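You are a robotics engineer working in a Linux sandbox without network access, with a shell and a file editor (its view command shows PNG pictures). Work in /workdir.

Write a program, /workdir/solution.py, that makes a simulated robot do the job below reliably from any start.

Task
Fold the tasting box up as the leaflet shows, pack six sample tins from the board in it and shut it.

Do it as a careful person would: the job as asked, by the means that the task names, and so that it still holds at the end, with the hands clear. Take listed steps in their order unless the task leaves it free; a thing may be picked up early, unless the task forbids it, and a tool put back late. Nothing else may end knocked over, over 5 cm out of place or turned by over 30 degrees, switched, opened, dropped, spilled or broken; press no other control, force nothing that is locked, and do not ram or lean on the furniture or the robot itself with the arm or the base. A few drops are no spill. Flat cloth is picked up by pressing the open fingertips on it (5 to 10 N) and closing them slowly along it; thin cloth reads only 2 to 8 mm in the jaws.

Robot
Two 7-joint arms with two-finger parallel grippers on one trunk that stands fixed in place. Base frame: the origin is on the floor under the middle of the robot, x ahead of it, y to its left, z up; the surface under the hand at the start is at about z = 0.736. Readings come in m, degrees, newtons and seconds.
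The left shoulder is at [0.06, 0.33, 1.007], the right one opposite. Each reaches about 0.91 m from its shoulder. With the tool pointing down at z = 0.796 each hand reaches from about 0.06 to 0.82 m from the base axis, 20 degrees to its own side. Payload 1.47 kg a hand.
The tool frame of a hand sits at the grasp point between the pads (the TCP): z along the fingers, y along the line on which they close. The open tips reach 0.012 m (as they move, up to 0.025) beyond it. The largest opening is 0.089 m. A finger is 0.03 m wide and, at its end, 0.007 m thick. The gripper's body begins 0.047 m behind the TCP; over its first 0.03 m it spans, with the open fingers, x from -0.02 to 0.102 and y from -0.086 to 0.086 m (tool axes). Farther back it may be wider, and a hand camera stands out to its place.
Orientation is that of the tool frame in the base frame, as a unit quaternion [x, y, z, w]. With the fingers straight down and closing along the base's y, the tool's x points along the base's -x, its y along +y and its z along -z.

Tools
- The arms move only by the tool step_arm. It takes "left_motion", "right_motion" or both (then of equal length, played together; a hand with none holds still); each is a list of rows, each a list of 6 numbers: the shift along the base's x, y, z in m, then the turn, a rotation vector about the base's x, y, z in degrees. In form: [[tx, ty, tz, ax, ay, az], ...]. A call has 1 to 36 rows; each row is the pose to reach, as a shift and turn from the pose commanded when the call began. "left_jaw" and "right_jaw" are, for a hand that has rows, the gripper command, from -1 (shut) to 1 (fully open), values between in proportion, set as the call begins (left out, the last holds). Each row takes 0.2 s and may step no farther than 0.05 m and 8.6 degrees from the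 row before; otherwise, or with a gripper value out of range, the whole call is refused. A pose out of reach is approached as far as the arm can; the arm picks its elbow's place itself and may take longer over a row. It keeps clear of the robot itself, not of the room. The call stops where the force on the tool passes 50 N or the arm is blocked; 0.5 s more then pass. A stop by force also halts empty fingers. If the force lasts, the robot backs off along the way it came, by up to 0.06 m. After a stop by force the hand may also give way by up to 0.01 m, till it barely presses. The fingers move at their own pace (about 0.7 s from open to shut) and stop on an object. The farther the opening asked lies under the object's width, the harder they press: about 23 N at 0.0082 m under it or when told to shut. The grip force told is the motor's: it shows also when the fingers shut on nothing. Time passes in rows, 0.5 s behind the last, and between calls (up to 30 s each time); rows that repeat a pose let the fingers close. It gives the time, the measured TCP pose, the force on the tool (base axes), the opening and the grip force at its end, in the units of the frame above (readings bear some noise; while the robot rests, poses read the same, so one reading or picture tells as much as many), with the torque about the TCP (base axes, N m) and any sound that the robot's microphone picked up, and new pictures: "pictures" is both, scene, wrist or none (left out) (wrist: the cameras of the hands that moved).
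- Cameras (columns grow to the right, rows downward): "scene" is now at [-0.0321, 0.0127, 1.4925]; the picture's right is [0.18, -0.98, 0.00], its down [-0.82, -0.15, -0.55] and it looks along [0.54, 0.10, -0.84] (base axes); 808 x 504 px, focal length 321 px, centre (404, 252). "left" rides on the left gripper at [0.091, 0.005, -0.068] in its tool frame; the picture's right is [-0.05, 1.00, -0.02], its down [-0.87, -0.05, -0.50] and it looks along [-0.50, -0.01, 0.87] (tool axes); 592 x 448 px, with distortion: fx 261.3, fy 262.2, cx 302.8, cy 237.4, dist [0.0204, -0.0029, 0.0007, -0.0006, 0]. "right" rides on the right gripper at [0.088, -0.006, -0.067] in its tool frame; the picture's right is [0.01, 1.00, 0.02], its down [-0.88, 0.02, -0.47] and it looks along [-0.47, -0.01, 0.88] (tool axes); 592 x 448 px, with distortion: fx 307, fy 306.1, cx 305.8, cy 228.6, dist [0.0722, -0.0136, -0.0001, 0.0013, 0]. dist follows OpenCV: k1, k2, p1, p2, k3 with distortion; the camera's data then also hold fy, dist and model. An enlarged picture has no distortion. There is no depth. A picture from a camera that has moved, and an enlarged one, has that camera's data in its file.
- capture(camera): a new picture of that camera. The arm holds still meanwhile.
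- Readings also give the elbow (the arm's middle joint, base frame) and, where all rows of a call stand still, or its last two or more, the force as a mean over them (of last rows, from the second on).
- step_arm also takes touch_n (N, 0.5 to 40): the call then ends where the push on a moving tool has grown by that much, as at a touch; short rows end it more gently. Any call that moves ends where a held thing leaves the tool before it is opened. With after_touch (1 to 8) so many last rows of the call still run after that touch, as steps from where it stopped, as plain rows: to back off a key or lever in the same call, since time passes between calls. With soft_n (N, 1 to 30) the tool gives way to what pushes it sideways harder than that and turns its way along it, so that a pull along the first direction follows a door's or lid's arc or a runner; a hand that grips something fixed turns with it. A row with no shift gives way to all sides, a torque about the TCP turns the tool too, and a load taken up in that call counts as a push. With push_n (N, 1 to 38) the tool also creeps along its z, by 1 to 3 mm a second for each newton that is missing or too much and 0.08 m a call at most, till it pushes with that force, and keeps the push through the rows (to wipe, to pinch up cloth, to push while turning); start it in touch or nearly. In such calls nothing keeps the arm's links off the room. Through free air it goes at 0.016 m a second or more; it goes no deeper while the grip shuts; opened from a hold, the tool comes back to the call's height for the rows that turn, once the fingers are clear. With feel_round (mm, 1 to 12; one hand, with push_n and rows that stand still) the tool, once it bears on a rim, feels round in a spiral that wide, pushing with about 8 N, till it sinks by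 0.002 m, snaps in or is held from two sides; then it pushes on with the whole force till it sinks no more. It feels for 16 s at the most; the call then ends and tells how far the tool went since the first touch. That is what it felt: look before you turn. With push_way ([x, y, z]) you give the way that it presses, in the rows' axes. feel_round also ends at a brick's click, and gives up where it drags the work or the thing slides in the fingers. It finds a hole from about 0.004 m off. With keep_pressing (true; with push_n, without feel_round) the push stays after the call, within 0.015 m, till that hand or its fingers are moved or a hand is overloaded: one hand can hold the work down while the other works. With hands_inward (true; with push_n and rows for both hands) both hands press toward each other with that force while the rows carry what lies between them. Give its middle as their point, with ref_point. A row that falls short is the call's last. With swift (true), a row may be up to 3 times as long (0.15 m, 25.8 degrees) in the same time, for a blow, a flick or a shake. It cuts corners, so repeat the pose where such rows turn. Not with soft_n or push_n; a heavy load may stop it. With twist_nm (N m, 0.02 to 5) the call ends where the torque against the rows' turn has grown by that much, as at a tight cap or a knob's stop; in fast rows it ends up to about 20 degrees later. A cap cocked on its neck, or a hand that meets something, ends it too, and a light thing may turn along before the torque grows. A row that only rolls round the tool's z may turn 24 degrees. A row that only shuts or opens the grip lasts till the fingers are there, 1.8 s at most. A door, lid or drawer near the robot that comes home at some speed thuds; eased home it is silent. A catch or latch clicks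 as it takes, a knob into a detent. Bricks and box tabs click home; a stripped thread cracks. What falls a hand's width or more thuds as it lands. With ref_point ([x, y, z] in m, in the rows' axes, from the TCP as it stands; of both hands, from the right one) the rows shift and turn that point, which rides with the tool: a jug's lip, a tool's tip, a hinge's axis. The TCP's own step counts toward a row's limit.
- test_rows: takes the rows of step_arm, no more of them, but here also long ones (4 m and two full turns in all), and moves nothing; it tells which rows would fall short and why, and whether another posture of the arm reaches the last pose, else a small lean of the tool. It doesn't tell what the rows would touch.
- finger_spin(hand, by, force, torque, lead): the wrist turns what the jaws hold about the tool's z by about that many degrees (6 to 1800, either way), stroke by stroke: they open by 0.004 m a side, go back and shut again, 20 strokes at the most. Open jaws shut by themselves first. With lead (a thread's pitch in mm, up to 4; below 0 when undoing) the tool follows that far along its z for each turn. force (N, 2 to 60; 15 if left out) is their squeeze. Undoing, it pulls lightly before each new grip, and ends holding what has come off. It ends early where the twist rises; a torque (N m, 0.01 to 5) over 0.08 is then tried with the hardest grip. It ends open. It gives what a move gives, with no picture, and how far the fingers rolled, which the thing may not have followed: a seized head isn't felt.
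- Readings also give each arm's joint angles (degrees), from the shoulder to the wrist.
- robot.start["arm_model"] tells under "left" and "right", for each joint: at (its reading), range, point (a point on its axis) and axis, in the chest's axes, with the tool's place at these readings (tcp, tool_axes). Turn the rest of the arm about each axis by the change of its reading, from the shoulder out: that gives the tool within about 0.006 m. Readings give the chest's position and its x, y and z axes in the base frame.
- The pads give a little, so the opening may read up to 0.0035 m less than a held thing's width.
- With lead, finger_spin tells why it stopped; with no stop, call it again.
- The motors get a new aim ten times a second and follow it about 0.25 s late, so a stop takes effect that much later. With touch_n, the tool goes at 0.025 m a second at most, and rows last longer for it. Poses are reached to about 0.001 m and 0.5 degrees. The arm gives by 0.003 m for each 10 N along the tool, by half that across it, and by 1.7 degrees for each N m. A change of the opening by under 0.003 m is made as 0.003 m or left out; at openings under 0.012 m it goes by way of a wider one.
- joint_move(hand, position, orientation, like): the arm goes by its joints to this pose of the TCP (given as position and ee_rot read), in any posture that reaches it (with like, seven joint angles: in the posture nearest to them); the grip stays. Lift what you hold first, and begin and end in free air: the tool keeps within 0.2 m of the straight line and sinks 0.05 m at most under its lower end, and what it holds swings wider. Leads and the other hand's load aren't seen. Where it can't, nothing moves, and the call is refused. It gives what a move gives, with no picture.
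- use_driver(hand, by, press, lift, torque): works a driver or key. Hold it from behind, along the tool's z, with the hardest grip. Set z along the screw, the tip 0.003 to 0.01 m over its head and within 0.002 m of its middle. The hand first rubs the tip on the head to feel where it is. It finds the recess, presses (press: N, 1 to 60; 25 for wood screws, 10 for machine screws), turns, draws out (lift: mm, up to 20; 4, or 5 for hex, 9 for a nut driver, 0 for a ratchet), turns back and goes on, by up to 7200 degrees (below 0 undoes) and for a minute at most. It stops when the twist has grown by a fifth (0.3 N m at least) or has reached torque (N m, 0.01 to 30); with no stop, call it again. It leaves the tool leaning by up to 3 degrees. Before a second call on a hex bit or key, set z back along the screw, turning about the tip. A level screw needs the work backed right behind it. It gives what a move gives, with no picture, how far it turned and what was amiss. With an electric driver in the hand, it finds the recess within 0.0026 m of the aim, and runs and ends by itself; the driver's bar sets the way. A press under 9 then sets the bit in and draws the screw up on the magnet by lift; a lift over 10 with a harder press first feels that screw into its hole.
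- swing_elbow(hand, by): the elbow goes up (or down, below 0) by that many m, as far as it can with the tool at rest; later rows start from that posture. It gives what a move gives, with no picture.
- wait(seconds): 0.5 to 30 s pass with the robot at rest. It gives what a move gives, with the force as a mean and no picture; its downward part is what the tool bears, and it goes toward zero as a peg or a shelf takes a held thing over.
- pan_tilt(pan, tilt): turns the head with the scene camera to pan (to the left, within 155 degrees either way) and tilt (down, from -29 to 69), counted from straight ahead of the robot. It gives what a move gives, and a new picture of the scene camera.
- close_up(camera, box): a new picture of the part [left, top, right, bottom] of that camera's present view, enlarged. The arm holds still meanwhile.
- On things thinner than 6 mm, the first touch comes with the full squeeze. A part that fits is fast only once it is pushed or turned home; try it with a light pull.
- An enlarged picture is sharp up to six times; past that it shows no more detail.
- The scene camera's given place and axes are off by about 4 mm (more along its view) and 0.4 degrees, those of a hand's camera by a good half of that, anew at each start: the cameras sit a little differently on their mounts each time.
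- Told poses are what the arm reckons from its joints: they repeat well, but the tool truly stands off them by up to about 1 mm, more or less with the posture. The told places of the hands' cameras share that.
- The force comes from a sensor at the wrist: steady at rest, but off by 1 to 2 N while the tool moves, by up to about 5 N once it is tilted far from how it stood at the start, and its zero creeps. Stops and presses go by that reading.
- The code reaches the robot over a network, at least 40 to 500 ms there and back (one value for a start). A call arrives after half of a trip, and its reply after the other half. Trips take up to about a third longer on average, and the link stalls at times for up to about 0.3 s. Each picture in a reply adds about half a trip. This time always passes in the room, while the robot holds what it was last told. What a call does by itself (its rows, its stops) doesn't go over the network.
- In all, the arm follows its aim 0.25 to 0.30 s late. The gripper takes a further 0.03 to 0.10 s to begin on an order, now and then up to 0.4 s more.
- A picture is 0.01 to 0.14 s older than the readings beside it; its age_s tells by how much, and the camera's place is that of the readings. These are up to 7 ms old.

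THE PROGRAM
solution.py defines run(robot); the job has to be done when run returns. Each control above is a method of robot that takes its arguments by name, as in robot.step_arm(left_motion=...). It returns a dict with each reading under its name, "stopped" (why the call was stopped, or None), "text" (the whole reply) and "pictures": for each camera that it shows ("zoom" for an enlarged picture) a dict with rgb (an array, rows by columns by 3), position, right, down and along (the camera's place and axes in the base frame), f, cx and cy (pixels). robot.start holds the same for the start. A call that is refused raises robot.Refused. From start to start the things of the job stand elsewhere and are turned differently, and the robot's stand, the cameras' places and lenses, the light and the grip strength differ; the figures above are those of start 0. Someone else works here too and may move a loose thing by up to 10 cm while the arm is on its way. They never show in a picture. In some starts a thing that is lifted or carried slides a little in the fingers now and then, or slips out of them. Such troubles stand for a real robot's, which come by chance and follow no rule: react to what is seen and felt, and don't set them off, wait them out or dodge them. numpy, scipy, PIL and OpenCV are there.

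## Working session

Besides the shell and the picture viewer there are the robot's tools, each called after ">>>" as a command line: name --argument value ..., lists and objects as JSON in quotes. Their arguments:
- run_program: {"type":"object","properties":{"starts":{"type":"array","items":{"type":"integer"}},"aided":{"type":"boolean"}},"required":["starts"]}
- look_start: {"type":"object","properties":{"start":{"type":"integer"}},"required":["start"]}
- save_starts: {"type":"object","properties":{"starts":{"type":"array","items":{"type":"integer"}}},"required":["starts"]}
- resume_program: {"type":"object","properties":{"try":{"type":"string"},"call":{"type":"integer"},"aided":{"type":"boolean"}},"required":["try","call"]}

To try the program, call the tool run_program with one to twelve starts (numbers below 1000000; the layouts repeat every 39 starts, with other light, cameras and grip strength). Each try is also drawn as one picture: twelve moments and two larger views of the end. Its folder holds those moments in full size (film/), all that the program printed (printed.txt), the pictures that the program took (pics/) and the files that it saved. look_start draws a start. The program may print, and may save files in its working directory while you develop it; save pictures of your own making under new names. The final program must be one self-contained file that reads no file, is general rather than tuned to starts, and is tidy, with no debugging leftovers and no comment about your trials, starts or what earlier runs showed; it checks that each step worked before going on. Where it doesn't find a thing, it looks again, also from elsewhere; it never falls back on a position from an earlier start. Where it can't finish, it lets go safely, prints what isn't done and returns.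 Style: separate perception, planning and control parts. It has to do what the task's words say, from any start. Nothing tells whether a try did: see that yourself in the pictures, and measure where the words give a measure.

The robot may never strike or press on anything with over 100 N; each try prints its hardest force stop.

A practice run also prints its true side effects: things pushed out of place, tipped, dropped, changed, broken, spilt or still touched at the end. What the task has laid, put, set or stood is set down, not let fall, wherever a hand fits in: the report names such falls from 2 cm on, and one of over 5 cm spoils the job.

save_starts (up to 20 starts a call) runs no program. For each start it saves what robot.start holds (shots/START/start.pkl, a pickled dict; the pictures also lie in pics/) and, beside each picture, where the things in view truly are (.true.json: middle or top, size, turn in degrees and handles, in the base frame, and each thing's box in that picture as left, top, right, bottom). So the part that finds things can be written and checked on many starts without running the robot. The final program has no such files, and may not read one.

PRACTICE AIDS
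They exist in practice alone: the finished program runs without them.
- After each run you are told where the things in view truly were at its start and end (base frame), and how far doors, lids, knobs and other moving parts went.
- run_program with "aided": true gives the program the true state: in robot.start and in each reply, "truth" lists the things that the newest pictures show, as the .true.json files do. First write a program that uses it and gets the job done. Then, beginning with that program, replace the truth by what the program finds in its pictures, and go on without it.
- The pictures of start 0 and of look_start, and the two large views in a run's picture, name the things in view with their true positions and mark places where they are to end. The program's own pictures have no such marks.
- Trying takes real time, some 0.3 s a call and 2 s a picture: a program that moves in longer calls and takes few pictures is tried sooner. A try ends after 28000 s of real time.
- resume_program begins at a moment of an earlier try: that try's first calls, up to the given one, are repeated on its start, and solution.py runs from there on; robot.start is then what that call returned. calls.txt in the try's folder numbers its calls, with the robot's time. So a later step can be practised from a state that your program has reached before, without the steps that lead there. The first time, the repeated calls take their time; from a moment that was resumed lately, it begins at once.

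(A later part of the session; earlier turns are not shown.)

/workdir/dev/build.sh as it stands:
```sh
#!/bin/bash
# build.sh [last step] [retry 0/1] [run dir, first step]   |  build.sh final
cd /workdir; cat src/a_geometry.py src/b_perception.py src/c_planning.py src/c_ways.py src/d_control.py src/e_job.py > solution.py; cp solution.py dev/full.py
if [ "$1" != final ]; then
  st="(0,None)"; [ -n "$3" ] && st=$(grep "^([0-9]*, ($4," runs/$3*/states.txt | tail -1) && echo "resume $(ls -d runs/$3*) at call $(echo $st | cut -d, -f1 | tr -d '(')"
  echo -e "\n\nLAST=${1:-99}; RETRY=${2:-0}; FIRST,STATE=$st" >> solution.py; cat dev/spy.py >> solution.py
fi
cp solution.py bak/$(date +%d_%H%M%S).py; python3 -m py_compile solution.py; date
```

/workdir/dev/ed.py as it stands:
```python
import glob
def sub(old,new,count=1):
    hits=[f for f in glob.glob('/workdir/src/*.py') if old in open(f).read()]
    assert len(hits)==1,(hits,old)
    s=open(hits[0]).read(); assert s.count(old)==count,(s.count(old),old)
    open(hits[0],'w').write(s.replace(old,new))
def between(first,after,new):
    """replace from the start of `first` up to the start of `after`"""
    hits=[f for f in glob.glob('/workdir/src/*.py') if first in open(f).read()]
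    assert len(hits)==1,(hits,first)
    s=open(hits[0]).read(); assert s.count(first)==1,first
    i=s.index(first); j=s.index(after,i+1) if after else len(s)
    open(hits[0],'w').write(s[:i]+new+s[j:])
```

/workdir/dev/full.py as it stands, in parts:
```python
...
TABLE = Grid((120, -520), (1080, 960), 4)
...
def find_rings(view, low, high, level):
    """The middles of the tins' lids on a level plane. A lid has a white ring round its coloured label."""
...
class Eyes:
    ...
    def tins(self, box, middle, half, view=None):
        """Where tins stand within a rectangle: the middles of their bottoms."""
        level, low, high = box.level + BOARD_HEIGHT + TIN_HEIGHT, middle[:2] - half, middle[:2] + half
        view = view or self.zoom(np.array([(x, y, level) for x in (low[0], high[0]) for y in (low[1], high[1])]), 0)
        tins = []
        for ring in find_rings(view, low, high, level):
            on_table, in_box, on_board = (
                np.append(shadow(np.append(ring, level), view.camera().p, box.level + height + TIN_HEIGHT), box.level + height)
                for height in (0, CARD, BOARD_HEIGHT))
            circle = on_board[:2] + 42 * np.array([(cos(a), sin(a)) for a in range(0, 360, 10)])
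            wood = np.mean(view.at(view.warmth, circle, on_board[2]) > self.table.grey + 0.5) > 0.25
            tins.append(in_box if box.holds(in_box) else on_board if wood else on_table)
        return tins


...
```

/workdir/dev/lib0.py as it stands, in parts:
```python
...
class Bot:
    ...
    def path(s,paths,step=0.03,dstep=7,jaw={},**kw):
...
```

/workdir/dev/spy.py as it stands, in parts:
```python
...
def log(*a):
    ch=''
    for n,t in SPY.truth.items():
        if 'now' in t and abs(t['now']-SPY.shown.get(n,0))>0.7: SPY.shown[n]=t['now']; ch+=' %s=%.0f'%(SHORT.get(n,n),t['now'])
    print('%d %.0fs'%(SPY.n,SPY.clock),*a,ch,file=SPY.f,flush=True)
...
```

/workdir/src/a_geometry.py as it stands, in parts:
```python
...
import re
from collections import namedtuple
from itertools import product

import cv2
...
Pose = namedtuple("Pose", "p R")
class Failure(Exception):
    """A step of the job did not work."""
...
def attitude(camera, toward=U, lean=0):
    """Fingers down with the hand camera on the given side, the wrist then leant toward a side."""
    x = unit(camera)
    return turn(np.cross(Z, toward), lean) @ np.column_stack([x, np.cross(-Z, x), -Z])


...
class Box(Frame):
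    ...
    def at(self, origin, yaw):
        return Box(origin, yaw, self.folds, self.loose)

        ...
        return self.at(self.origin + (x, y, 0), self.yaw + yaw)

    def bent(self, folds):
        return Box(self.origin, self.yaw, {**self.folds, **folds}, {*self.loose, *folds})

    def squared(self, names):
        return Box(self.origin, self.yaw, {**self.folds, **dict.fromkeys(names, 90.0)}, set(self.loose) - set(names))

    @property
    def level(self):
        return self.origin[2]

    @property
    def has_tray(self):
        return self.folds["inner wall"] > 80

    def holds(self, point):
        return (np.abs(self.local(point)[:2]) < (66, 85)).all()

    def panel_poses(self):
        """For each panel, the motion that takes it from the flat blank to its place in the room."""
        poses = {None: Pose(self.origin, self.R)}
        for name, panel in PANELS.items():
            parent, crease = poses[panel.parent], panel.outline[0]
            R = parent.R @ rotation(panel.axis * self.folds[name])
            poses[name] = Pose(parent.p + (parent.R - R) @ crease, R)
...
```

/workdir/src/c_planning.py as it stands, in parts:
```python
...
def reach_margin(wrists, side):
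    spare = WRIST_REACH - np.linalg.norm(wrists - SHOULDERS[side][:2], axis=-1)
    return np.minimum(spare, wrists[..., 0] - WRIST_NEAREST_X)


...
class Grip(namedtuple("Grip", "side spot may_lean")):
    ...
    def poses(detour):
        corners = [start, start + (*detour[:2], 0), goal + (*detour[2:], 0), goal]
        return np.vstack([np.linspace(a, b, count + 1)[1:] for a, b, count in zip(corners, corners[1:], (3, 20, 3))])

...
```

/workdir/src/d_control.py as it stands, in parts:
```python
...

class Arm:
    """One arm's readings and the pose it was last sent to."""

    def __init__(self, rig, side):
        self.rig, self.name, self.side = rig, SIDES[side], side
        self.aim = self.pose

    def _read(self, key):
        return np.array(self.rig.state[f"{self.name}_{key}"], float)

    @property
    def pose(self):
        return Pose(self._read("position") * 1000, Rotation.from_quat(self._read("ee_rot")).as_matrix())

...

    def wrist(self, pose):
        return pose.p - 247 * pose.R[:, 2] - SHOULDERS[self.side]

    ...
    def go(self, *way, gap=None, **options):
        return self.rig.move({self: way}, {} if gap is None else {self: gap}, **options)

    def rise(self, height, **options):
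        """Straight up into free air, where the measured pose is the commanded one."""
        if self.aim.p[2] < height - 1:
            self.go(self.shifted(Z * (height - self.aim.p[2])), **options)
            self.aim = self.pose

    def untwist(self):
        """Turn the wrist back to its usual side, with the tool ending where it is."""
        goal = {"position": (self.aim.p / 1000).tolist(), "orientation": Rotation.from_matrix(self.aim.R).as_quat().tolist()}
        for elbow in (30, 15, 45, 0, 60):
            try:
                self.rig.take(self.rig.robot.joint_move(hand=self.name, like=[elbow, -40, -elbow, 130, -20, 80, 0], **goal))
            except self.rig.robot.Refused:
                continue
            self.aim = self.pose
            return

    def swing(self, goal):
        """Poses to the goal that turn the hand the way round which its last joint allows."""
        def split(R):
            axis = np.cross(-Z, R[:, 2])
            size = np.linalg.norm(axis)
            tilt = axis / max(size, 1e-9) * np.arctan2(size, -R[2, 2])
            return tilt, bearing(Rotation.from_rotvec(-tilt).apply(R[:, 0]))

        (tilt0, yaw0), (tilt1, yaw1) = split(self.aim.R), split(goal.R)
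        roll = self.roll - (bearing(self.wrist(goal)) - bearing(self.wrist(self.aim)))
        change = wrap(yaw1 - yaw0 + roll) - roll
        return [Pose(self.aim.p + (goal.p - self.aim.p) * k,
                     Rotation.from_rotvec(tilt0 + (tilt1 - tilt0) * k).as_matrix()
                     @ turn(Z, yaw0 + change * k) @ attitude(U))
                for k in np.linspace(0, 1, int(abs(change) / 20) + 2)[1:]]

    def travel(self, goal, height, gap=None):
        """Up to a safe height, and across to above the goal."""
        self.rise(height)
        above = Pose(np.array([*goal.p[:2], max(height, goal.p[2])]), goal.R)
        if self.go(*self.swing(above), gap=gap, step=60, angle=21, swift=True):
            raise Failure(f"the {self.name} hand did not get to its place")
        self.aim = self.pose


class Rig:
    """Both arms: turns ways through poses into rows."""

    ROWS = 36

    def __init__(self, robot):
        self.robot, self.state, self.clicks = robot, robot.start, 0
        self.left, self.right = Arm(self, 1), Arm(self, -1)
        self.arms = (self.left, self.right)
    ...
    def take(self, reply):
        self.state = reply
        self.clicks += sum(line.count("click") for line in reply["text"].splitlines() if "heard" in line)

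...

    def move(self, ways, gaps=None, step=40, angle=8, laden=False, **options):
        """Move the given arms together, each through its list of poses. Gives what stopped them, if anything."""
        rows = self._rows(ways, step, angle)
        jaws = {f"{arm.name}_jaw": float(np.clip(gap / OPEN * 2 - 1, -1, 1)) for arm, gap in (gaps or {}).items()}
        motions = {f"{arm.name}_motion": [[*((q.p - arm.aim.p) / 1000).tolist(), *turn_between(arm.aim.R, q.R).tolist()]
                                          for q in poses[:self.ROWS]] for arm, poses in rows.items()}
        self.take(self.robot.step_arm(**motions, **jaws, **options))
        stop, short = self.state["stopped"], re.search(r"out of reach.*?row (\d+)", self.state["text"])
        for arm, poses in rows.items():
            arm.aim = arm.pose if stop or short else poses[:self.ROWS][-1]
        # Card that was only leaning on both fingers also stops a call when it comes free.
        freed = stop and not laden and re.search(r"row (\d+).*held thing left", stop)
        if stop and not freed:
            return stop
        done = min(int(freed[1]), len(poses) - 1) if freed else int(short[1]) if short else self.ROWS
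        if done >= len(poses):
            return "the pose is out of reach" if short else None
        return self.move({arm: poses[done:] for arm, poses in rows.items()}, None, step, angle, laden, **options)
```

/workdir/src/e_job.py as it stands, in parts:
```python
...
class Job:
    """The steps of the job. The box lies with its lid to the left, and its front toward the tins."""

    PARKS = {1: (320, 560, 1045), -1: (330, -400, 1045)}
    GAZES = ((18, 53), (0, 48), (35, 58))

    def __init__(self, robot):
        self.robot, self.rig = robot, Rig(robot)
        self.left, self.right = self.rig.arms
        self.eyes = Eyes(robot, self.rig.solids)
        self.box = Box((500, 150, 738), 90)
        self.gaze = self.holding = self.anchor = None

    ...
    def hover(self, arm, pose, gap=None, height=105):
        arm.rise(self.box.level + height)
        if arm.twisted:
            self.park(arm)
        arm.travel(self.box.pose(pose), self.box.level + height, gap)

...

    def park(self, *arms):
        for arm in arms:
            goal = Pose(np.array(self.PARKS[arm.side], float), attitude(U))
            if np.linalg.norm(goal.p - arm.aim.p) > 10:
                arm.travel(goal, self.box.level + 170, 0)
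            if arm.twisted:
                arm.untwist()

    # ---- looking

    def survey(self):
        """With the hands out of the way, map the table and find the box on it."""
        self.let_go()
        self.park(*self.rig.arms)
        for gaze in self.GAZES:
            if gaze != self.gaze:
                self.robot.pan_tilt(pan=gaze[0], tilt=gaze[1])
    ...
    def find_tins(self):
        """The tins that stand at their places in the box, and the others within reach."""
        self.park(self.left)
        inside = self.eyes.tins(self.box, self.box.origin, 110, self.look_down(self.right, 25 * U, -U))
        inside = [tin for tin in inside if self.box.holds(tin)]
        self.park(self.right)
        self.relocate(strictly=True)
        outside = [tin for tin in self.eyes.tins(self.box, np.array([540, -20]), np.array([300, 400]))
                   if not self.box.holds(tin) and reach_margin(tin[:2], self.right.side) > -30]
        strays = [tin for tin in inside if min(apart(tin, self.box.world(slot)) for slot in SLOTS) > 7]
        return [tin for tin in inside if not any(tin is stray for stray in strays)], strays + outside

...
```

```bash
cd /workdir && python3 - <<'E'
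import sys; sys.path.insert(0,'dev')
from ed import *
sub('''    """One arm's readings and the pose it was last sent to."""
''','''    """One arm's readings and the pose it was last sent to."""

    PARKS = {1: (540, 520, 1045), -1: (570, -380, 1045)}
    POSTURE = np.array([-20, 10, 5, 90, 0, 85, 0])
''')
between('''    @property
    def roll(self):''','''    def wrist(self''','''    @property
    def joints(self):
        return self._read("joint angles")

    @property
    def twisted(self):
        """Whether the shoulder or the wrist has flipped over, which leaves it little range."""
        return self.joints[1] < 0 and abs(self.joints[0]) > 115 or abs(self.joints[4]) > 100

''')
sub("        roll = self.roll - (","        roll = self.joints[6] * self.side - (")
between('''    def untwist(self):''','''    def swing(self''','')
between('''    def travel(self, goal''','''class Rig:''','''    def fly(self, goal, gap):
        stop = self.go(*self.swing(goal), gap=gap, step=60, angle=21, swift=True)
        self.aim = self.pose
        if stop not in (None, OUT_OF_REACH):
            raise Failure(f"the {self.name} hand met something on its way")
        return stop

    def park(self, height):
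        """Out of the scene camera's view, where the joints can also be sorted out with little motion."""
        goal = Pose(np.array(self.PARKS[self.side], float), attitude(U))
        if np.linalg.norm(goal.p - self.aim.p) > 10:
            self.rise(height)
            self.fly(goal, 0)
        for swivel in (0, 15, -15, 30):
            if np.abs(self.joints - self.POSTURE).max() > 70:
                with suppress(self.rig.robot.Refused):
                    like = self.POSTURE + swivel * np.array([-1, 0, 1, 0, 0, 0, 0])
                    self.rig.take(self.rig.robot.joint_move(hand=self.name, position=(goal.p / 1000).tolist(), like=like.tolist(),
                                                            orientation=Rotation.from_matrix(goal.R).as_quat().tolist()))
                    self.aim = self.pose

    def travel(self, goal, height, gap=None):
        """Up to a safe height and across to above the goal; again from its parking place if the arm arrives twisted."""
        above = Pose(np.append(goal.p[:2], max(height, goal.p[2])), goal.R)
        self.rise(height)
        if self.fly(above, gap) or self.twisted:
            self.park(height + 60)
            if self.fly(above, gap):
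                raise Failure(f"the {self.name} hand cannot reach its place")


''')
sub('''class Arm:''','''OUT_OF_REACH = "the pose is out of reach"


class Arm:''')
sub("from collections import namedtuple\n","from collections import namedtuple\nfrom contextlib import suppress\n")
sub("laden=False, **options):\n        \"\"\"Move the given","laden=False, patience=6, **options):\n        \"\"\"Move the given")
sub('''        if done >= len(poses):
            return "the pose is out of reach" if short else None
        return self.move({arm: poses[done:] for arm, poses in rows.items()}, None, step, angle, laden, **options)''',
'''        if done >= len(poses) or not patience:
            return OUT_OF_REACH if short else stop
        return self.move({arm: poses[done:] for arm, poses in rows.items()}, None, step, angle, laden, patience - 1, **options)''')
sub('''    PARKS = {1: (320, 560, 1045), -1: (330, -400, 1045)}
''','')
sub('''        arm.rise(self.box.level + height)
        if arm.twisted:
            self.park(arm)
''','')
between('''    def park(self, *arms):''','''    # ---- looking''','''    def park(self, *arms):
        for arm in arms:
            arm.park(self.box.level + 170)

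''')
sub('''if not self.box.holds(tin) and reach_margin(tin[:2], self.right.side) > -30]''','''if not self.box.holds(tin) and reach_margin(tin[:2], self.right.side) > -30]''')
sub('''        for ring in find_rings(view, low, high, level):
''','''        for ring in find_rings(view, low, high, level):
            if not TABLE.at(self.table.inside, ring[None]) > 0:
                continue
''')
E
dev/build.sh 99 1
```

```text
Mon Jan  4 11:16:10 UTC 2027
```

>>> run_program --starts '[31,26,11,37,2,3]' --aided true

```text
start 31: the program ran to its end; ended at 380 s after 209 calls; force stops 0; side effects: none; picture: runs/059_start31/film.png
truly, at the start (base frame, m): tasting box middle [0.554, 0.264, 0.746], turned -88.0 degrees; sample tin middle [0.504, 0.068, 0.764], turned 163.0 degrees; tasting box inside top [0.556, 0.264, 0.747], turned -88.0 degrees; sample tin middle [0.588, 0.015, 0.764], turned 140.0 degrees; sample tin middle [0.641, -0.058, 0.764], turned -13.0 degrees; sample tin middle [0.56, -0.052, 0.764], turned 152.0 degrees; sample tin middle [0.639, 0.018, 0.764], turned -82.0 degrees; sample tin middle [0.492, -0.001, 0.764], turned -28.0 degrees; tasting box inner wall middle [0.407, 0.259, 0.746], turned to 0.0 degrees (shut 90.0, open 0.0); tasting box wall top middle [0.434, 0.26, 0.746], turned to -0.0 degrees (shut 90.0, open 0.0); tasting box front wall middle [0.461, 0.261, 0.746], turned to -0.0 degrees (shut 90.0, open 0.0); tasting box right front ear middle [0.463, 0.15, 0.746], turned to -0.0 degrees (shut 90.0, open 0.0); tasting box left front ear middle [0.455, 0.371, 0.746], turned to -0.0 degrees (shut 90.0, open 0.0); tasting box right side middle [0.558, 0.154, 0.746], turned to 0.0 degrees (shut 90.0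, open 0.0); tasting box left side middle [0.55, 0.375, 0.746], turned to 0.0 degrees (shut 90.0, open 0.0); tasting box back wall middle [0.648, 0.268, 0.746], turned to -0.0 degrees (shut 90.0, open 0.0)
truly, at the end (base frame, m): tasting box middle [0.531, 0.374, 0.746], turned -23.0 degrees; sample tin middle [0.504, 0.068, 0.764], turned 163.0 degrees; tasting box inside top [0.532, 0.376, 0.747], turned -23.0 degrees; sample tin middle [0.588, 0.015, 0.764], turned 140.0 degrees; sample tin middle [0.641, -0.058, 0.764], turned -13.0 degrees; sample tin middle [0.56, -0.052, 0.764], turned 152.0 degrees; sample tin middle [0.639, 0.018, 0.764], turned -82.0 degrees; sample tin middle [0.492, -0.001, 0.764], turned -28.0 degrees; tasting box lid flap middle [0.634, 0.618, 0.746], turned to 0.0 degrees (shut 90.0, open 0.0); tasting box lid middle [0.602, 0.541, 0.746], turned to 0.0 degrees (shut 90.0, open 0.0); tasting box left side middle [0.451, 0.408, 0.77], turned to 88.0 degrees (shut 90.0, open 0.0); tasting box right side middle [0.612, 0.34, 0.77], turned to 87.0 degrees (shut 90.0, open 0.0); tasting box left front ear middle [0.451, 0.334, 0.771], turned to 83.9 degrees (shut 90.0, open 0.0); tasting box right front ear middle [0.558, 0.288, 0.771], turned to 82.9 degrees (shut 90.0, open 0.0); tasting box front wall middle [0.497, 0.293, 0.76], turned to 37.2 degrees (shut 90.0, open 0.0); tasting box right back ear middle [0.614, 0.414, 0.771], turned to 83.1 degrees (shut 90.0, open 0.0)
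truly, parts that move: tasting box inner wall turns from 90 (shut) to 0 (open) degrees: 0 at the start, 0 to 33.7 on the way, 20 at the end; tasting box wall top turns from 90 (shut) to 0 (open) degrees: -0 at the start, -0.1 to 15.2 on the way, 5 at the end; tasting box front wall turns from 90 (shut) to 0 (open) degrees: -0 at the start, -0 to 75.1 on the way, 37.2 at the end; tasting box right front ear turns from 90 (shut) to 0 (open) degrees: -0 at the start, -75.2 to 82.9 on the way, 82.9 at the end; tasting box left front ear turns from 90 (shut) to 0 (open) degrees: -0 at the start, -73.6 to 88.2 on the way, 83.9 at the end; tasting box right side turns from 90 (shut) to 0 (open) degrees: 0 at the start, 0 to 159.9 on the way, 87 at the end; tasting box left side turns from 90 (shut) to 0 (open) degrees: 0 at the start, 0 to 159.4 on the way, 88 at the end; tasting box back wall turns from 90 (shut) to 0 (open) degrees: -0 at the start, -0 to -0 on the way, -0 at the end
the right hand was stopped: the pose is out of reach; trying again
the blank did not slide; trying again
the blank did not slide; trying again
FAIL 8 Failure('the blank did not slide')
in=20 top=5 fw=37 Rfe=83 Lfe=84 Rs=87 Ls=88 bw=-0 Lbe=83 Lw=0 Rbe=83 tuck=0 lid=0 Rw=0

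start 26: the program ran to its end; ended at 758 s after 475 calls; force stops 0; side effects: none; picture: runs/059_start26/film.png
truly, at the start (base frame, m): tasting box middle [0.649, 0.114, 0.736], turned 37.0 degrees; sample tin middle [0.504, -0.103, 0.754], turned 46.0 degrees; tasting box inside top [0.648, 0.115, 0.737], turned 37.0 degrees; sample tin middle [0.575, -0.193, 0.754], turned -37.0 degrees; sample tin middle [0.58, -0.131, 0.754], turned 142.0 degrees; sample tin middle [0.489, -0.217, 0.754], turned -109.0 degrees; sample tin middle [0.657, -0.145, 0.754], turned 18.0 degrees; sample tin middle [0.635, -0.248, 0.754], turned 141.0 degrees; tasting box left back ear middle [0.505, 0.122, 0.736], turned to 0.0 degrees (shut 90.0, open 0.0); tasting box left lid wing middle [0.459, 0.202, 0.736], turned to 0.0 degrees (shut 90.0, open 0.0); tasting box left side middle [0.561, 0.048, 0.736], turned to 0.0 degrees (shut 90.0, open 0.0); tasting box back wall middle [0.593, 0.189, 0.736], turned to -0.0 degrees (shut 90.0, open 0.0); tasting box lid middle [0.541, 0.259, 0.736], turned to 0.0 degrees (shut 90.0, open 0.0); tasting box lid flap middle [0.491, 0.326, 0.736], turned to 0.0 degrees (shut 90.0, open 0.0); board middle [0.564, -0.174, 0.739], turned -96.0 degrees; tasting box left front ear middle [0.618, -0.028, 0.736], turned to -0.0 degrees (shut 90.0, open 0.0)
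truly, at the end (base frame, m): tasting box middle [0.574, 0.03, 0.736], turned 6.0 degrees; sample tin middle [0.624, 0.063, 0.748], turned 97.0 degrees; tasting box inside top [0.574, 0.032, 0.737], turned 6.0 degrees; sample tin middle [0.522, 0.051, 0.748], turned 173.0 degrees; sample tin middle [0.573, 0.056, 0.748], turned 29.0 degrees; sample tin middle [0.629, 0.009, 0.748], turned -26.0 degrees; sample tin middle [0.526, -0.002, 0.748], turned -98.0 degrees; sample tin middle [0.577, 0.005, 0.748], turned 153.0 degrees; ring burr middle [0.525, -0.519, 0.744], turned -94.0 degrees; napkin middle [0.678, 0.641, 0.753], its own corners [[0.677, 0.639, 0.735], [0.705, 0.552, 0.749], [0.74, 0.609, 0.735], [0.618, 0.766, 0.765]], 25% lying open; burr spring middle [0.458, -0.509, 0.74], turned -43.0 degrees; copper hopper middle [0.635, -0.585, 0.753], turned -80.0 degrees; cone burr middle [0.541, -0.588, 0.749], turned -93.0 degrees; board middle [0.564, -0.174, 0.739], turned -96.0 degrees; tasting box wall top middle [0.581, -0.036, 0.784], turned to 82.8 degrees (shut 90.0, open 0.0); tasting box front wall middle [0.581, -0.039, 0.76], turned to 89.4 degrees (shut 90.0, open 0.0)
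truly, parts that move: tasting box left back ear turns from 90 (shut) to 0 (open) degrees: 0 at the start, -74.4 to 90 on the way, 89.4 at the end; tasting box left lid wing turns from 90 (shut) to 0 (open) degrees: 0 at the start, 0 to 158.5 on the way, 90.4 at the end; tasting box left side turns from 90 (shut) to 0 (open) degrees: 0 at the start, 0 to 159.7 on the way, 89.4 at the end; tasting box back wall turns from 90 (shut) to 0 (open) degrees: -0 at the start, -0.1 to 90.5 on the way, 87.3 at the end; tasting box lid turns from 90 (shut) to 0 (open) degrees: 0 at the start, -0.1 to 92.8 on the way, 92.2 at the end; tasting box lid flap turns from 90 (shut) to 0 (open) degrees: 0 at the start, 0 to 139.8 on the way, 87.3 at the end; tasting box left front ear turns from 90 (shut) to 0 (open) degrees: -0 at the start, -74.5 to 92.5 on the way, 89.6 at the end; tasting box right lid wing turns from 90 (shut) to 0 (open) degrees: 0 at the start, 0 to 160 on the way, 89.4 at the end
the right hand was stopped: the pose is out of reach; trying again
the right hand was stopped: the pose is out of reach; trying again
done
Lbe=89 Lw=90 Ls=89 bw=87 lid=92 tuck=87 Lfe=90 Rw=89 fw=89 Rs=90 top=83 in=96 Rbe=89 Rfe=90

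start 11: the program ran to its end; ended at 448 s after 308 calls; force stops 0; side effects: none; picture: runs/059_start11/film.png
truly, at the start (base frame, m): tasting box middle [0.619, 0.048, 0.744], turned 26.0 degrees; sample tin middle [0.662, -0.264, 0.763], turned 117.0 degrees; tasting box inside top [0.619, 0.049, 0.745], turned 26.0 degrees; sample tin middle [0.58, -0.237, 0.763], turned -81.0 degrees; sample tin middle [0.659, -0.194, 0.763], turned -30.0 degrees; sample tin middle [0.483, -0.271, 0.763], turned 139.0 degrees; sample tin middle [0.476, -0.169, 0.763], turned -44.0 degrees; sample tin middle [0.546, -0.175, 0.763], turned 62.0 degrees; tasting box left back ear middle [0.479, 0.082, 0.744], turned to 0.0 degrees (shut 90.0, open 0.0); tasting box left lid wing middle [0.448, 0.169, 0.744], turned to 0.0 degrees (shut 90.0, open 0.0); tasting box left side middle [0.52, -0.001, 0.744], turned to 0.0 degrees (shut 90.0, open 0.0); tasting box back wall middle [0.578, 0.131, 0.744], turned to -0.0 degrees (shut 90.0, open 0.0); tasting box lid middle [0.539, 0.21, 0.744], turned to 0.0 degrees (shut 90.0, open 0.0); tasting box left front ear middle [0.562, -0.086, 0.744], turned to -0.0 degrees (shut 90.0, open 0.0); tasting box lid flap middle [0.502, 0.285, 0.744], turned to 0.0 degrees (shut 90.0, open 0.0); tasting box front wall middle [0.661, -0.036, 0.744], turned to -0.0 degrees (shut 90.0, open 0.0)
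truly, at the end (base frame, m): tasting box middle [0.586, 0.017, 0.744], turned 10.0 degrees; sample tin middle [0.662, -0.264, 0.763], turned 117.0 degrees; tasting box inside top [0.586, 0.019, 0.745], turned 10.0 degrees; sample tin middle [0.58, -0.237, 0.763], turned -81.0 degrees; sample tin middle [0.659, -0.194, 0.763], turned -30.0 degrees; sample tin middle [0.483, -0.271, 0.763], turned 139.0 degrees; sample tin middle [0.476, -0.169, 0.763], turned -44.0 degrees; sample tin middle [0.546, -0.175, 0.763], turned 62.0 degrees; napkin middle [0.633, 0.566, 0.762], its own corners [[0.633, 0.564, 0.743], [0.666, 0.478, 0.758], [0.698, 0.536, 0.743], [0.567, 0.687, 0.773]], 25% lying open; board middle [0.576, -0.222, 0.748], turned -88.0 degrees; tasting box lid flap middle [0.547, 0.25, 0.819], turned to 70.0 degrees (shut 90.0, open 0.0); burr spring middle [0.496, -0.582, 0.749], turned -119.0 degrees; tasting box right lid wing middle [0.638, 0.201, 0.798], turned to 90.5 degrees (shut 90.0, open 0.0); ring burr middle [0.472, -0.658, 0.751], turned -67.0 degrees; tasting box wall top middle [0.597, -0.048, 0.793], turned to 82.1 degrees (shut 90.0, open 0.0); tasting box lid middle [0.557, 0.19, 0.78], turned to -1.6 degrees (shut 90.0, open 0.0)
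truly, parts that move: tasting box left back ear turns from 90 (shut) to 0 (open) degrees: 0 at the start, -75.2 to 83.9 on the way, 83.8 at the end; tasting box left lid wing turns from 90 (shut) to 0 (open) degrees: 0 at the start, 0 to 158.8 on the way, 91.4 at the end; tasting box left side turns from 90 (shut) to 0 (open) degrees: 0 at the start, 0 to 159.9 on the way, 89.8 at the end; tasting box back wall turns from 90 (shut) to 0 (open) degrees: -0 at the start, -0.1 to 0.4 on the way, -0 at the end; tasting box lid turns from 90 (shut) to 0 (open) degrees: 0 at the start, -1.6 to 5.2 on the way, -1.6 at the end; tasting box left front ear turns from 90 (shut) to 0 (open) degrees: -0 at the start, -75.2 to 94 on the way, 89.6 at the end; tasting box lid flap turns from 90 (shut) to 0 (open) degrees: 0 at the start, 0 to 139.7 on the way, 70 at the end; tasting box front wall turns from 90 (shut) to 0 (open) degrees: -0 at the start, -0 to 90.8 on the way, 89.5 at the end
the left hand was stopped: the pose is out of reach; trying again
the box was not found; looking again
the box was not found; looking again
the box was not found; looking again
the box was not found; trying again
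the box was not found; looking again
the box was not found; looking again
the box was not found; looking again
the box was not found; trying again
the box was not found; looking again
the box was not found; looking again
the box was not found; looking again
FAIL 14 Failure('the box was not found')
Lbe=84 Lw=91 Ls=90 bw=-0 lid=-2 Lfe=90 tuck=70 fw=90 Rw=90 Rs=90 top=82 Rbe=84 Rfe=90 in=97

start 37: the program ran to its end; ended at 704 s after 393 calls; force stops 0; side effects: none; picture: runs/059_start37/film.png
truly, at the start (base frame, m): tasting box middle [0.464, 0.178, 0.738], turned -116.0 degrees; sample tin middle [0.457, -0.127, 0.757], turned -41.0 degrees; tasting box inside top [0.466, 0.177, 0.74], turned -116.0 degrees; sample tin middle [0.532, -0.125, 0.757], turned 28.0 degrees; sample tin middle [0.549, -0.176, 0.757], turned -127.0 degrees; sample tin middle [0.623, -0.183, 0.757], turned -97.0 degrees; sample tin middle [0.482, -0.243, 0.757], turned 25.0 degrees; sample tin middle [0.569, -0.079, 0.757], turned -97.0 degrees; tasting box front wall middle [0.381, 0.219, 0.738], turned to -0.0 degrees (shut 90.0, open 0.0); tasting box wall top middle [0.356, 0.232, 0.738], turned to -0.0 degrees (shut 90.0, open 0.0); tasting box right side middle [0.415, 0.079, 0.738], turned to 0.0 degrees (shut 90.0, open 0.0); board middle [0.539, -0.15, 0.742], turned -66.0 degrees; tasting box inner wall middle [0.332, 0.244, 0.738], turned to 0.0 degrees (shut 90.0, open 0.0); tasting box right front ear middle [0.33, 0.121, 0.738], turned to -0.0 degrees (shut 90.0, open 0.0); tasting box left side middle [0.514, 0.277, 0.738], turned to 0.0 degrees (shut 90.0, open 0.0); tasting box back wall middle [0.548, 0.136, 0.738], turned to -0.0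 degrees (shut 90.0, open 0.0)
truly, at the end (base frame, m): tasting box middle [0.471, 0.145, 0.738], turned -10.0 degrees; sample tin middle [0.527, 0.165, 0.75], turned 179.0 degrees; tasting box inside top [0.471, 0.147, 0.74], turned -10.0 degrees; sample tin middle [0.427, 0.183, 0.75], turned -46.0 degrees; sample tin middle [0.477, 0.173, 0.75], turned 24.0 degrees; sample tin middle [0.517, 0.113, 0.75], turned -133.0 degrees; sample tin middle [0.417, 0.13, 0.75], turned -102.0 degrees; sample tin middle [0.466, 0.121, 0.75], turned 20.0 degrees; burr spring middle [0.657, -0.491, 0.742], turned -35.0 degrees; ring burr middle [0.587, -0.537, 0.746], turned -123.0 degrees; napkin middle [0.395, 0.672, 0.756], its own corners [[0.395, 0.67, 0.737], [0.451, 0.598, 0.752], [0.465, 0.663, 0.737], [0.296, 0.769, 0.768]], 25% lying open; cone burr middle [0.751, -0.533, 0.751], turned -50.0 degrees; board middle [0.539, -0.15, 0.742], turned -66.0 degrees; copper hopper middle [0.843, -0.448, 0.754], turned -30.0 degrees; tasting box back wall middle [0.483, 0.214, 0.762], turned to 87.3 degrees (shut 90.0, open 0.0); tasting box right back ear middle [0.541, 0.2, 0.762], turned to 89.4 degrees (shut 90.0, open 0.0)
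truly, parts that move: tasting box front wall turns from 90 (shut) to 0 (open) degrees: -0 at the start, -0 to 90.6 on the way, 89.4 at the end; tasting box wall top turns from 90 (shut) to 0 (open) degrees: -0 at the start, -0.1 to 97.1 on the way, 85.2 at the end; tasting box right side turns from 90 (shut) to 0 (open) degrees: 0 at the start, -0.1 to 159.8 on the way, 89.3 at the end; tasting box inner wall turns from 90 (shut) to 0 (open) degrees: 0 at the start, 0 to 109.3 on the way, 94 at the end; tasting box right front ear turns from 90 (shut) to 0 (open) degrees: -0 at the start, -74.9 to 91.6 on the way, 89.6 at the end; tasting box left side turns from 90 (shut) to 0 (open) degrees: 0 at the start, 0 to 159.7 on the way, 89.5 at the end; tasting box back wall turns from 90 (shut) to 0 (open) degrees: -0 at the start, -0.1 to 90.5 on the way, 87.3 at the end; tasting box left front ear turns from 90 (shut) to 0 (open) degrees: -0 at the start, -74.6 to 91.8 on the way, 89.6 at the end
done
fw=89 top=85 Rs=89 in=94 Rfe=90 Ls=90 bw=87 Lfe=90 Rbe=89 Lbe=89 Lw=92 lid=92 tuck=87 Rw=91

start 2: the program ran to its end; ended at 770 s after 396 calls; force stops 0; side effects: none; picture: runs/059_start2/film.png
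truly, at the start (base frame, m): tasting box middle [0.552, 0.159, 0.744], turned -97.0 degrees; sample tin middle [0.529, -0.057, 0.764], turned -16.0 degrees; tasting box inside top [0.553, 0.159, 0.745], turned -97.0 degrees; sample tin middle [0.676, -0.095, 0.764], turned 92.0 degrees; sample tin middle [0.515, -0.132, 0.764], turned 132.0 degrees; sample tin middle [0.585, -0.087, 0.764], turned -33.0 degrees; sample tin middle [0.674, -0.169, 0.764], turned -41.0 degrees; sample tin middle [0.607, -0.154, 0.764], turned -102.0 degrees; tasting box wall top middle [0.432, 0.174, 0.744], turned to -0.0 degrees (shut 90.0, open 0.0); tasting box inner wall middle [0.405, 0.177, 0.744], turned to 0.0 degrees (shut 90.0, open 0.0); tasting box front wall middle [0.459, 0.17, 0.744], turned to -0.0 degrees (shut 90.0, open 0.0); tasting box right front ear middle [0.444, 0.061, 0.744], turned to -0.0 degrees (shut 90.0, open 0.0); tasting box left front ear middle [0.471, 0.28, 0.744], turned to -0.0 degrees (shut 90.0, open 0.0); tasting box right side middle [0.538, 0.049, 0.744], turned to 0.0 degrees (shut 90.0, open 0.0); tasting box left side middle [0.565, 0.269, 0.744], turned to 0.0 degrees (shut 90.0, open 0.0); board middle [0.599, -0.129, 0.747], turned -102.0 degrees
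truly, at the end (base frame, m): tasting box middle [0.506, 0.113, 0.744], turned -4.0 degrees; sample tin middle [0.562, 0.136, 0.756], turned -35.0 degrees; tasting box inside top [0.506, 0.115, 0.745], turned -4.0 degrees; sample tin middle [0.46, 0.143, 0.756], turned -30.0 degrees; sample tin middle [0.509, 0.142, 0.756], turned 132.0 degrees; sample tin middle [0.557, 0.083, 0.756], turned 92.0 degrees; burr spring middle [0.599, -0.421, 0.748], turned -118.0 degrees; napkin middle [0.532, 0.687, 0.761], its own corners [[0.532, 0.685, 0.743], [0.579, 0.607, 0.757], [0.6, 0.669, 0.743], [0.446, 0.795, 0.773]], 25% lying open; ring burr middle [0.629, -0.54, 0.752], turned -108.0 degrees; cone burr middle [0.7, -0.538, 0.755], turned -120.0 degrees; board middle [0.599, -0.129, 0.747], turned -102.0 degrees; copper hopper middle [0.805, -0.545, 0.759], turned -119.0 degrees; tasting box back wall middle [0.51, 0.183, 0.768], turned to 87.4 degrees (shut 90.0, open 0.0); tasting box right back ear middle [0.57, 0.175, 0.768], turned to 89.4 degrees (shut 90.0, open 0.0); tasting box left back ear middle [0.451, 0.183, 0.768], turned to 89.4 degrees (shut 90.0, open 0.0)
truly, parts that move: tasting box wall top turns from 90 (shut) to 0 (open) degrees: -0 at the start, -0 to 93.2 on the way, 81.9 at the end; tasting box inner wall turns from 90 (shut) to 0 (open) degrees: 0 at the start, 0 to 109 on the way, 97.2 at the end; tasting box front wall turns from 90 (shut) to 0 (open) degrees: -0 at the start, -0 to 90.6 on the way, 89.5 at the end; tasting box right front ear turns from 90 (shut) to 0 (open) degrees: -0 at the start, -74.8 to 90.1 on the way, 89.6 at the end; tasting box left front ear turns from 90 (shut) to 0 (open) degrees: -0 at the start, -76.2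 to 90.1 on the way, 89.6 at the end; tasting box right side turns from 90 (shut) to 0 (open) degrees: 0 at the start, 0 to 159.7 on the way, 89.8 at the end; tasting box left side turns from 90 (shut) to 0 (open) degrees: 0 at the start, 0 to 160.2 on the way, 89.9 at the end; tasting box left back ear turns from 90 (shut) to 0 (open) degrees: 0 at the start, -76.2 to 90 on the way, 89.4 at the end
done
top=82 in=97 fw=90 Rfe=90 Lfe=90 Rs=90 Ls=90 Lbe=89 bw=87 Rbe=89 tuck=87 lid=92 Rw=93 Lw=93

start 3: the program ran to its end; ended at 555 s after 324 calls; force stops 0; side effects: taster is still touched; picture: runs/059_start3/film.png
truly, at the start (base frame, m): tasting box middle [0.473, 0.099, 0.736], turned -62.0 degrees; sample tin middle [0.435, -0.302, 0.755], turned 166.0 degrees; tasting box inside top [0.475, 0.1, 0.738], turned -62.0 degrees; sample tin middle [0.544, -0.258, 0.755], turned 176.0 degrees; sample tin middle [0.45, -0.206, 0.755], turned -122.0 degrees; sample tin middle [0.497, -0.195, 0.755], turned 42.0 degrees; sample tin middle [0.567, -0.199, 0.755], turned -144.0 degrees; sample tin middle [0.62, -0.25, 0.755], turned 50.0 degrees; tasting box front wall middle [0.391, 0.056, 0.736], turned to -0.0 degrees (shut 90.0, open 0.0); tasting box wall top middle [0.367, 0.043, 0.736], turned to -0.0 degrees (shut 90.0, open 0.0); tasting box inner wall middle [0.343, 0.03, 0.736], turned to -0.0 degrees (shut 90.0, open 0.0); tasting box left front ear middle [0.338, 0.152, 0.736], turned to -0.0 degrees (shut 90.0, open 0.0); tasting box right front ear middle [0.441, -0.043, 0.736], turned to -0.0 degrees (shut 90.0, open 0.0); tasting box left side middle [0.422, 0.197, 0.736], turned to 0.0 degrees (shut 90.0, open 0.0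); tasting box right side middle [0.525, 0.002, 0.736], turned to 0.0 degrees (shut 90.0, open 0.0); burr spring middle [0.507, -0.537, 0.74], turned -41.0 degrees
truly, at the end (base frame, m): tasting box middle [0.483, 0.137, 0.736], turned -18.0 degrees; sample tin middle [0.435, -0.302, 0.755], turned 166.0 degrees; tasting box inside top [0.484, 0.139, 0.738], turned -18.0 degrees; sample tin middle [0.544, -0.258, 0.755], turned 176.0 degrees; sample tin middle [0.45, -0.206, 0.755], turned -122.0 degrees; sample tin middle [0.497, -0.195, 0.755], turned 42.0 degrees; sample tin middle [0.567, -0.199, 0.755], turned -144.0 degrees; sample tin middle [0.62, -0.25, 0.755], turned 50.0 degrees; tasting box back wall middle [0.512, 0.226, 0.736], turned to 0.3 degrees (shut 90.0, open 0.0); tasting box right back ear middle [0.561, 0.184, 0.76], turned to 83.7 degrees (shut 90.0, open 0.0); tasting box left back ear middle [0.448, 0.221, 0.76], turned to 84.5 degrees (shut 90.0, open 0.0); tasting box right side middle [0.565, 0.111, 0.76], turned to 90.2 degrees (shut 90.0, open 0.0); tasting box left side middle [0.401, 0.164, 0.76], turned to 90.2 degrees (shut 90.0, open 0.0); tasting box inner wall middle [0.46, 0.066, 0.785], turned to 73.6 degrees (shut 90.0, open 0.0); tasting box lid middle [0.539, 0.31, 0.736], turned to -0.3 degrees (shut 90.0, open 0.0); tasting box right front ear middle [0.517, 0.056, 0.76], turned to 87.5 degrees (shut 90.0, open 0.0)
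truly, parts that move: tasting box front wall turns from 90 (shut) to 0 (open) degrees: -0 at the start, -0 to 90.6 on the way, 51.9 at the end; tasting box wall top turns from 90 (shut) to 0 (open) degrees: -0 at the start, -0.1 to 97 on the way, 43.7 at the end; tasting box inner wall turns from 90 (shut) to 0 (open) degrees: -0 at the start, -0 to 125.5 on the way, 73.6 at the end; tasting box left front ear turns from 90 (shut) to 0 (open) degrees: -0 at the start, -76.5 to 112.9 on the way, 87.6 at the end; tasting box right front ear turns from 90 (shut) to 0 (open) degrees: -0 at the start, -75.2 to 112.5 on the way, 87.5 at the end; tasting box left side turns from 90 (shut) to 0 (open) degrees: 0 at the start, 0 to 160.4 on the way, 90.2 at the end; tasting box right side turns from 90 (shut) to 0 (open) degrees: 0 at the start, 0 to 159.8 on the way, 90.2 at the end; tasting box left lid wing turns from 90 (shut) to 0 (open) degrees: 0 at the start, 0 to 0 on the way, 0 at the end
the tabs did not click into their slots; trying again
the tabs did not click into their slots; trying again
the tabs did not click into their slots; trying again
FAIL 9 Failure('the tabs did not click into their slots')
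fw=52 top=44 in=74 Lfe=88 Rfe=88 Ls=90 Rs=90 Lw=0 Lbe=84 bw=0 Rbe=84 tuck=0 lid=-0 Rw=0
```

```bash
cd /workdir && cat > dev/sum.sh <<'E'
#!/bin/bash
for d in /workdir/runs/$1_*; do echo == $(basename $d) JM $(grep -c JOINT $d/log.txt); grep -h "SAY\|reach\|stopped" $d/log.txt | grep -v "as much as was asked\|SAY [A-Za-z]*=" | sed 's/; the commanded.*//; s/(the readings.*//; s/  */ /g; s/approached as far as the arm can//; s/(1 is at the shoulder)//' | cut -c1-220 | awk '{k=$0; sub(/^[0-9]+ [0-9]+s/,"",k); gsub(/[-0-9.]+/,"",k); if(c[k]++<3) print}'; done
E
chmod +x dev/sum.sh; dev/sum.sh 059
```

```text
== 059_start11 JM 0
148 234s R[-39.4 -115.5 62.6] F[-0.6 -0.0 -0.3] g0 > right hand out of reach, : row 3 (row 3: the arm is stretched; short by 0.006 m and 1.0 degrees) 
149 234s R[-37.7 -115.5 53.1] F[-0.1 0.2 -0.5] g0 > right hand out of reach, : row 1 (row 1: the arm is stretched; short by 0.02 m and 0.0 degrees) 
268 416s L[98.7 79.9 108.1] F[2.2 1.3 0.8] g3 R[-68.4 -21.2 16.2] F[-2.4 -0.8 -0.3] g10 > left hand out of reach, : row 11 (row 11: the arm would meet the other arm; short by 0.007 m and 3.0 degrees) lid=5
269 417s L[98.6 80.0 107.9] F[2.5 1.2 0.3] g3 > left hand out of reach, : row 1 (row 1: the arm would meet the other arm; short by 0.008 m and 2.0 degrees) 
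270 418s L[98.7 80.0 107.9] F[2.3 1.1 0.4] g3 > left hand out of reach, : row 1 (row 1: the arm would meet the other arm; short by 0.008 m and 2.0 degrees) 
271 419s L[98.7 80.0 107.9] F[2.5 1.3 0.4] g3 > left hand out of reach, : row 1 (row 1: the arm would meet the other arm; short by 0.008 m and 2.0 degrees) 
274 421s SAY the left hand was stopped: the pose is out of reach; trying again 
283 432s SAY the box was not found; looking again 
286 434s SAY the box was not found; looking again 
289 436s SAY the box was not found; looking again 
289 436s SAY the box was not found; trying again 
298 442s SAY the box was not found; trying again 
307 448s SAY FAIL 14 Failure('the box was not found') 
== 059_start2 JM 1
395 769s SAY done 
== 059_start26 JM 0
163 268s R[-42.2 -112.1 64.4] F[-0.2 0.3 0.2] g0 > right hand out of reach, : row 3 (row 3: the arm is stretched; short by 0.012 m and 1.0 degrees) 
164 269s R[-42.4 -112.3 62.0] F[0.4 -0.6 0.3] g0 > right hand out of reach, : row 1 (row 1: the arm is stretched; short by 0.03 m and 1.0 degrees) 
165 270s R[-41.6 -110.7 52.4] F[0.5 -0.1 0.2] g0 > right hand out of reach, : row 1 (row 1: the arm is stretched; short by 0.019 m and 1.0 degrees) 
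166 272s R[-35.4 -103.9 34.4] F[0.6 -0.4 0.5] g0 > right hand out of reach, : row 6 (row 6: the arm is stretched; short by 0.007 m and 0.0 degrees) Rs=92
166 272s SAY the right hand was stopped: the pose is out of reach; trying again 
191 316s R[-35.7 -106.0 33.1] F[0.5 -0.4 0.1] g0 > right hand out of reach, : row 6 (row 6: the arm is stretched; short by 0.005 m and 0.0 degrees) Rs=92
191 316s SAY the right hand was stopped: the pose is out of reach; trying again 
462 734s L[40.3 -0.2 47.1] F[0.5 -0.2 1.2] g70 R[-73.2 -0.2 63.0] F[-0.2 -0.2 0.7] g0 > stopped in row 3 (left hand): the held thing left the tool
474 757s SAY done 
== 059_start3 JM 2
183 334s SAY the tabs did not click into their slots; trying again 
206 371s R[-69.6 10.2 6.3] F[1.3 0.5 -0.6] g19 > stopped in row 5 (right hand): the held thing left the tool
232 408s SAY the tabs did not click into their slots; trying again 
252 444s R[-52.5 9.3 6.2] F[-1.9 0.7 1.5] g40 > stopped in row 7 (right hand): the held thing left the tool
278 485s SAY the tabs did not click into their slots; trying again 
297 516s R[-52.0 10.3 5.9] F[-1.5 -0.1 1.1] g40 > stopped in row 7 (right hand): the held thing left the tool
323 554s SAY FAIL 9 Failure('the tabs did not click into their slots') 
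== 059_start31 JM 1
166 309s R[-49.1 10.2 85.3] F[-1.5 -0.4 1.9] g34 > right hand out of reach, : row 24 (row 24: the arm is stretched; short by 0.007 m and 0.0 degrees) in=34 top=12 fw=74 Lfe=88 Ls=88
167 310s R[-48.6 11.5 83.9] F[-1.0 -0.1 1.0] g34 > right hand out of reach, : row 1 (row 1: the arm is stretched; short by 0.015 m and 0.0 degrees) fw=75
167 310s SAY the right hand was stopped: the pose is out of reach; trying again 
172 317s R[-50.3 11.3 99.7] F[0.2 0.5 -0.3] g34 > right hand out of reach, : row 1 (row 1: the arm is stretched; short by 0.023 m and 0.0 degrees) 
173 318s R[-51.3 11.6 111.1] F[0.1 0.7 -0.1] g34 > right hand out of reach, : row 1 (row 1: the arm is stretched; short by 0.012 m and 0.0 degrees) 
174 320s R[-52.5 12.0 116.0] F[0.2 0.7 -0.6] g34 > right hand out of reach, : row 1 (row 1: the arm is stretched; short by 0.029 m and 0.0 degrees) 
181 333s L[268.8 -9.6 31.2] F[0.4 -0.0 -0.3] g0 R[10.2 -2.6 42.3] F[-0.2 0.7 0.2] g0 > right hand out of reach, : row 3 (row 3: the arm is stretched; short by 0.009 m and 0.0 degrees) 
182 334s L[269.3 -9.6 14.7] F[0.1 0.3 -0.3] g0 R[9.9 -1.6 24.9] F[-0.1 0.7 0.5] g0 > right hand out of reach, : row 2 (row 2: the arm is stretched; short by 0.007 m and 0.0 degrees) 
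182 334s SAY the blank did not slide; trying again 
194 355s L[268.7 -9.9 66.4] F[0.3 0.1 -0.4] g0 R[10.4 -1.6 85.6] F[-0.1 0.8 0.4] g0 > right hand out of reach, : row 1 (row 1: the arm is stretched; short by 0.018 m and 0.0 degrees) 
195 357s SAY the blank did not slide; trying again 
208 380s SAY FAIL 8 Failure('the blank did not slide') 
== 059_start37 JM 2
392 703s SAY done 
```

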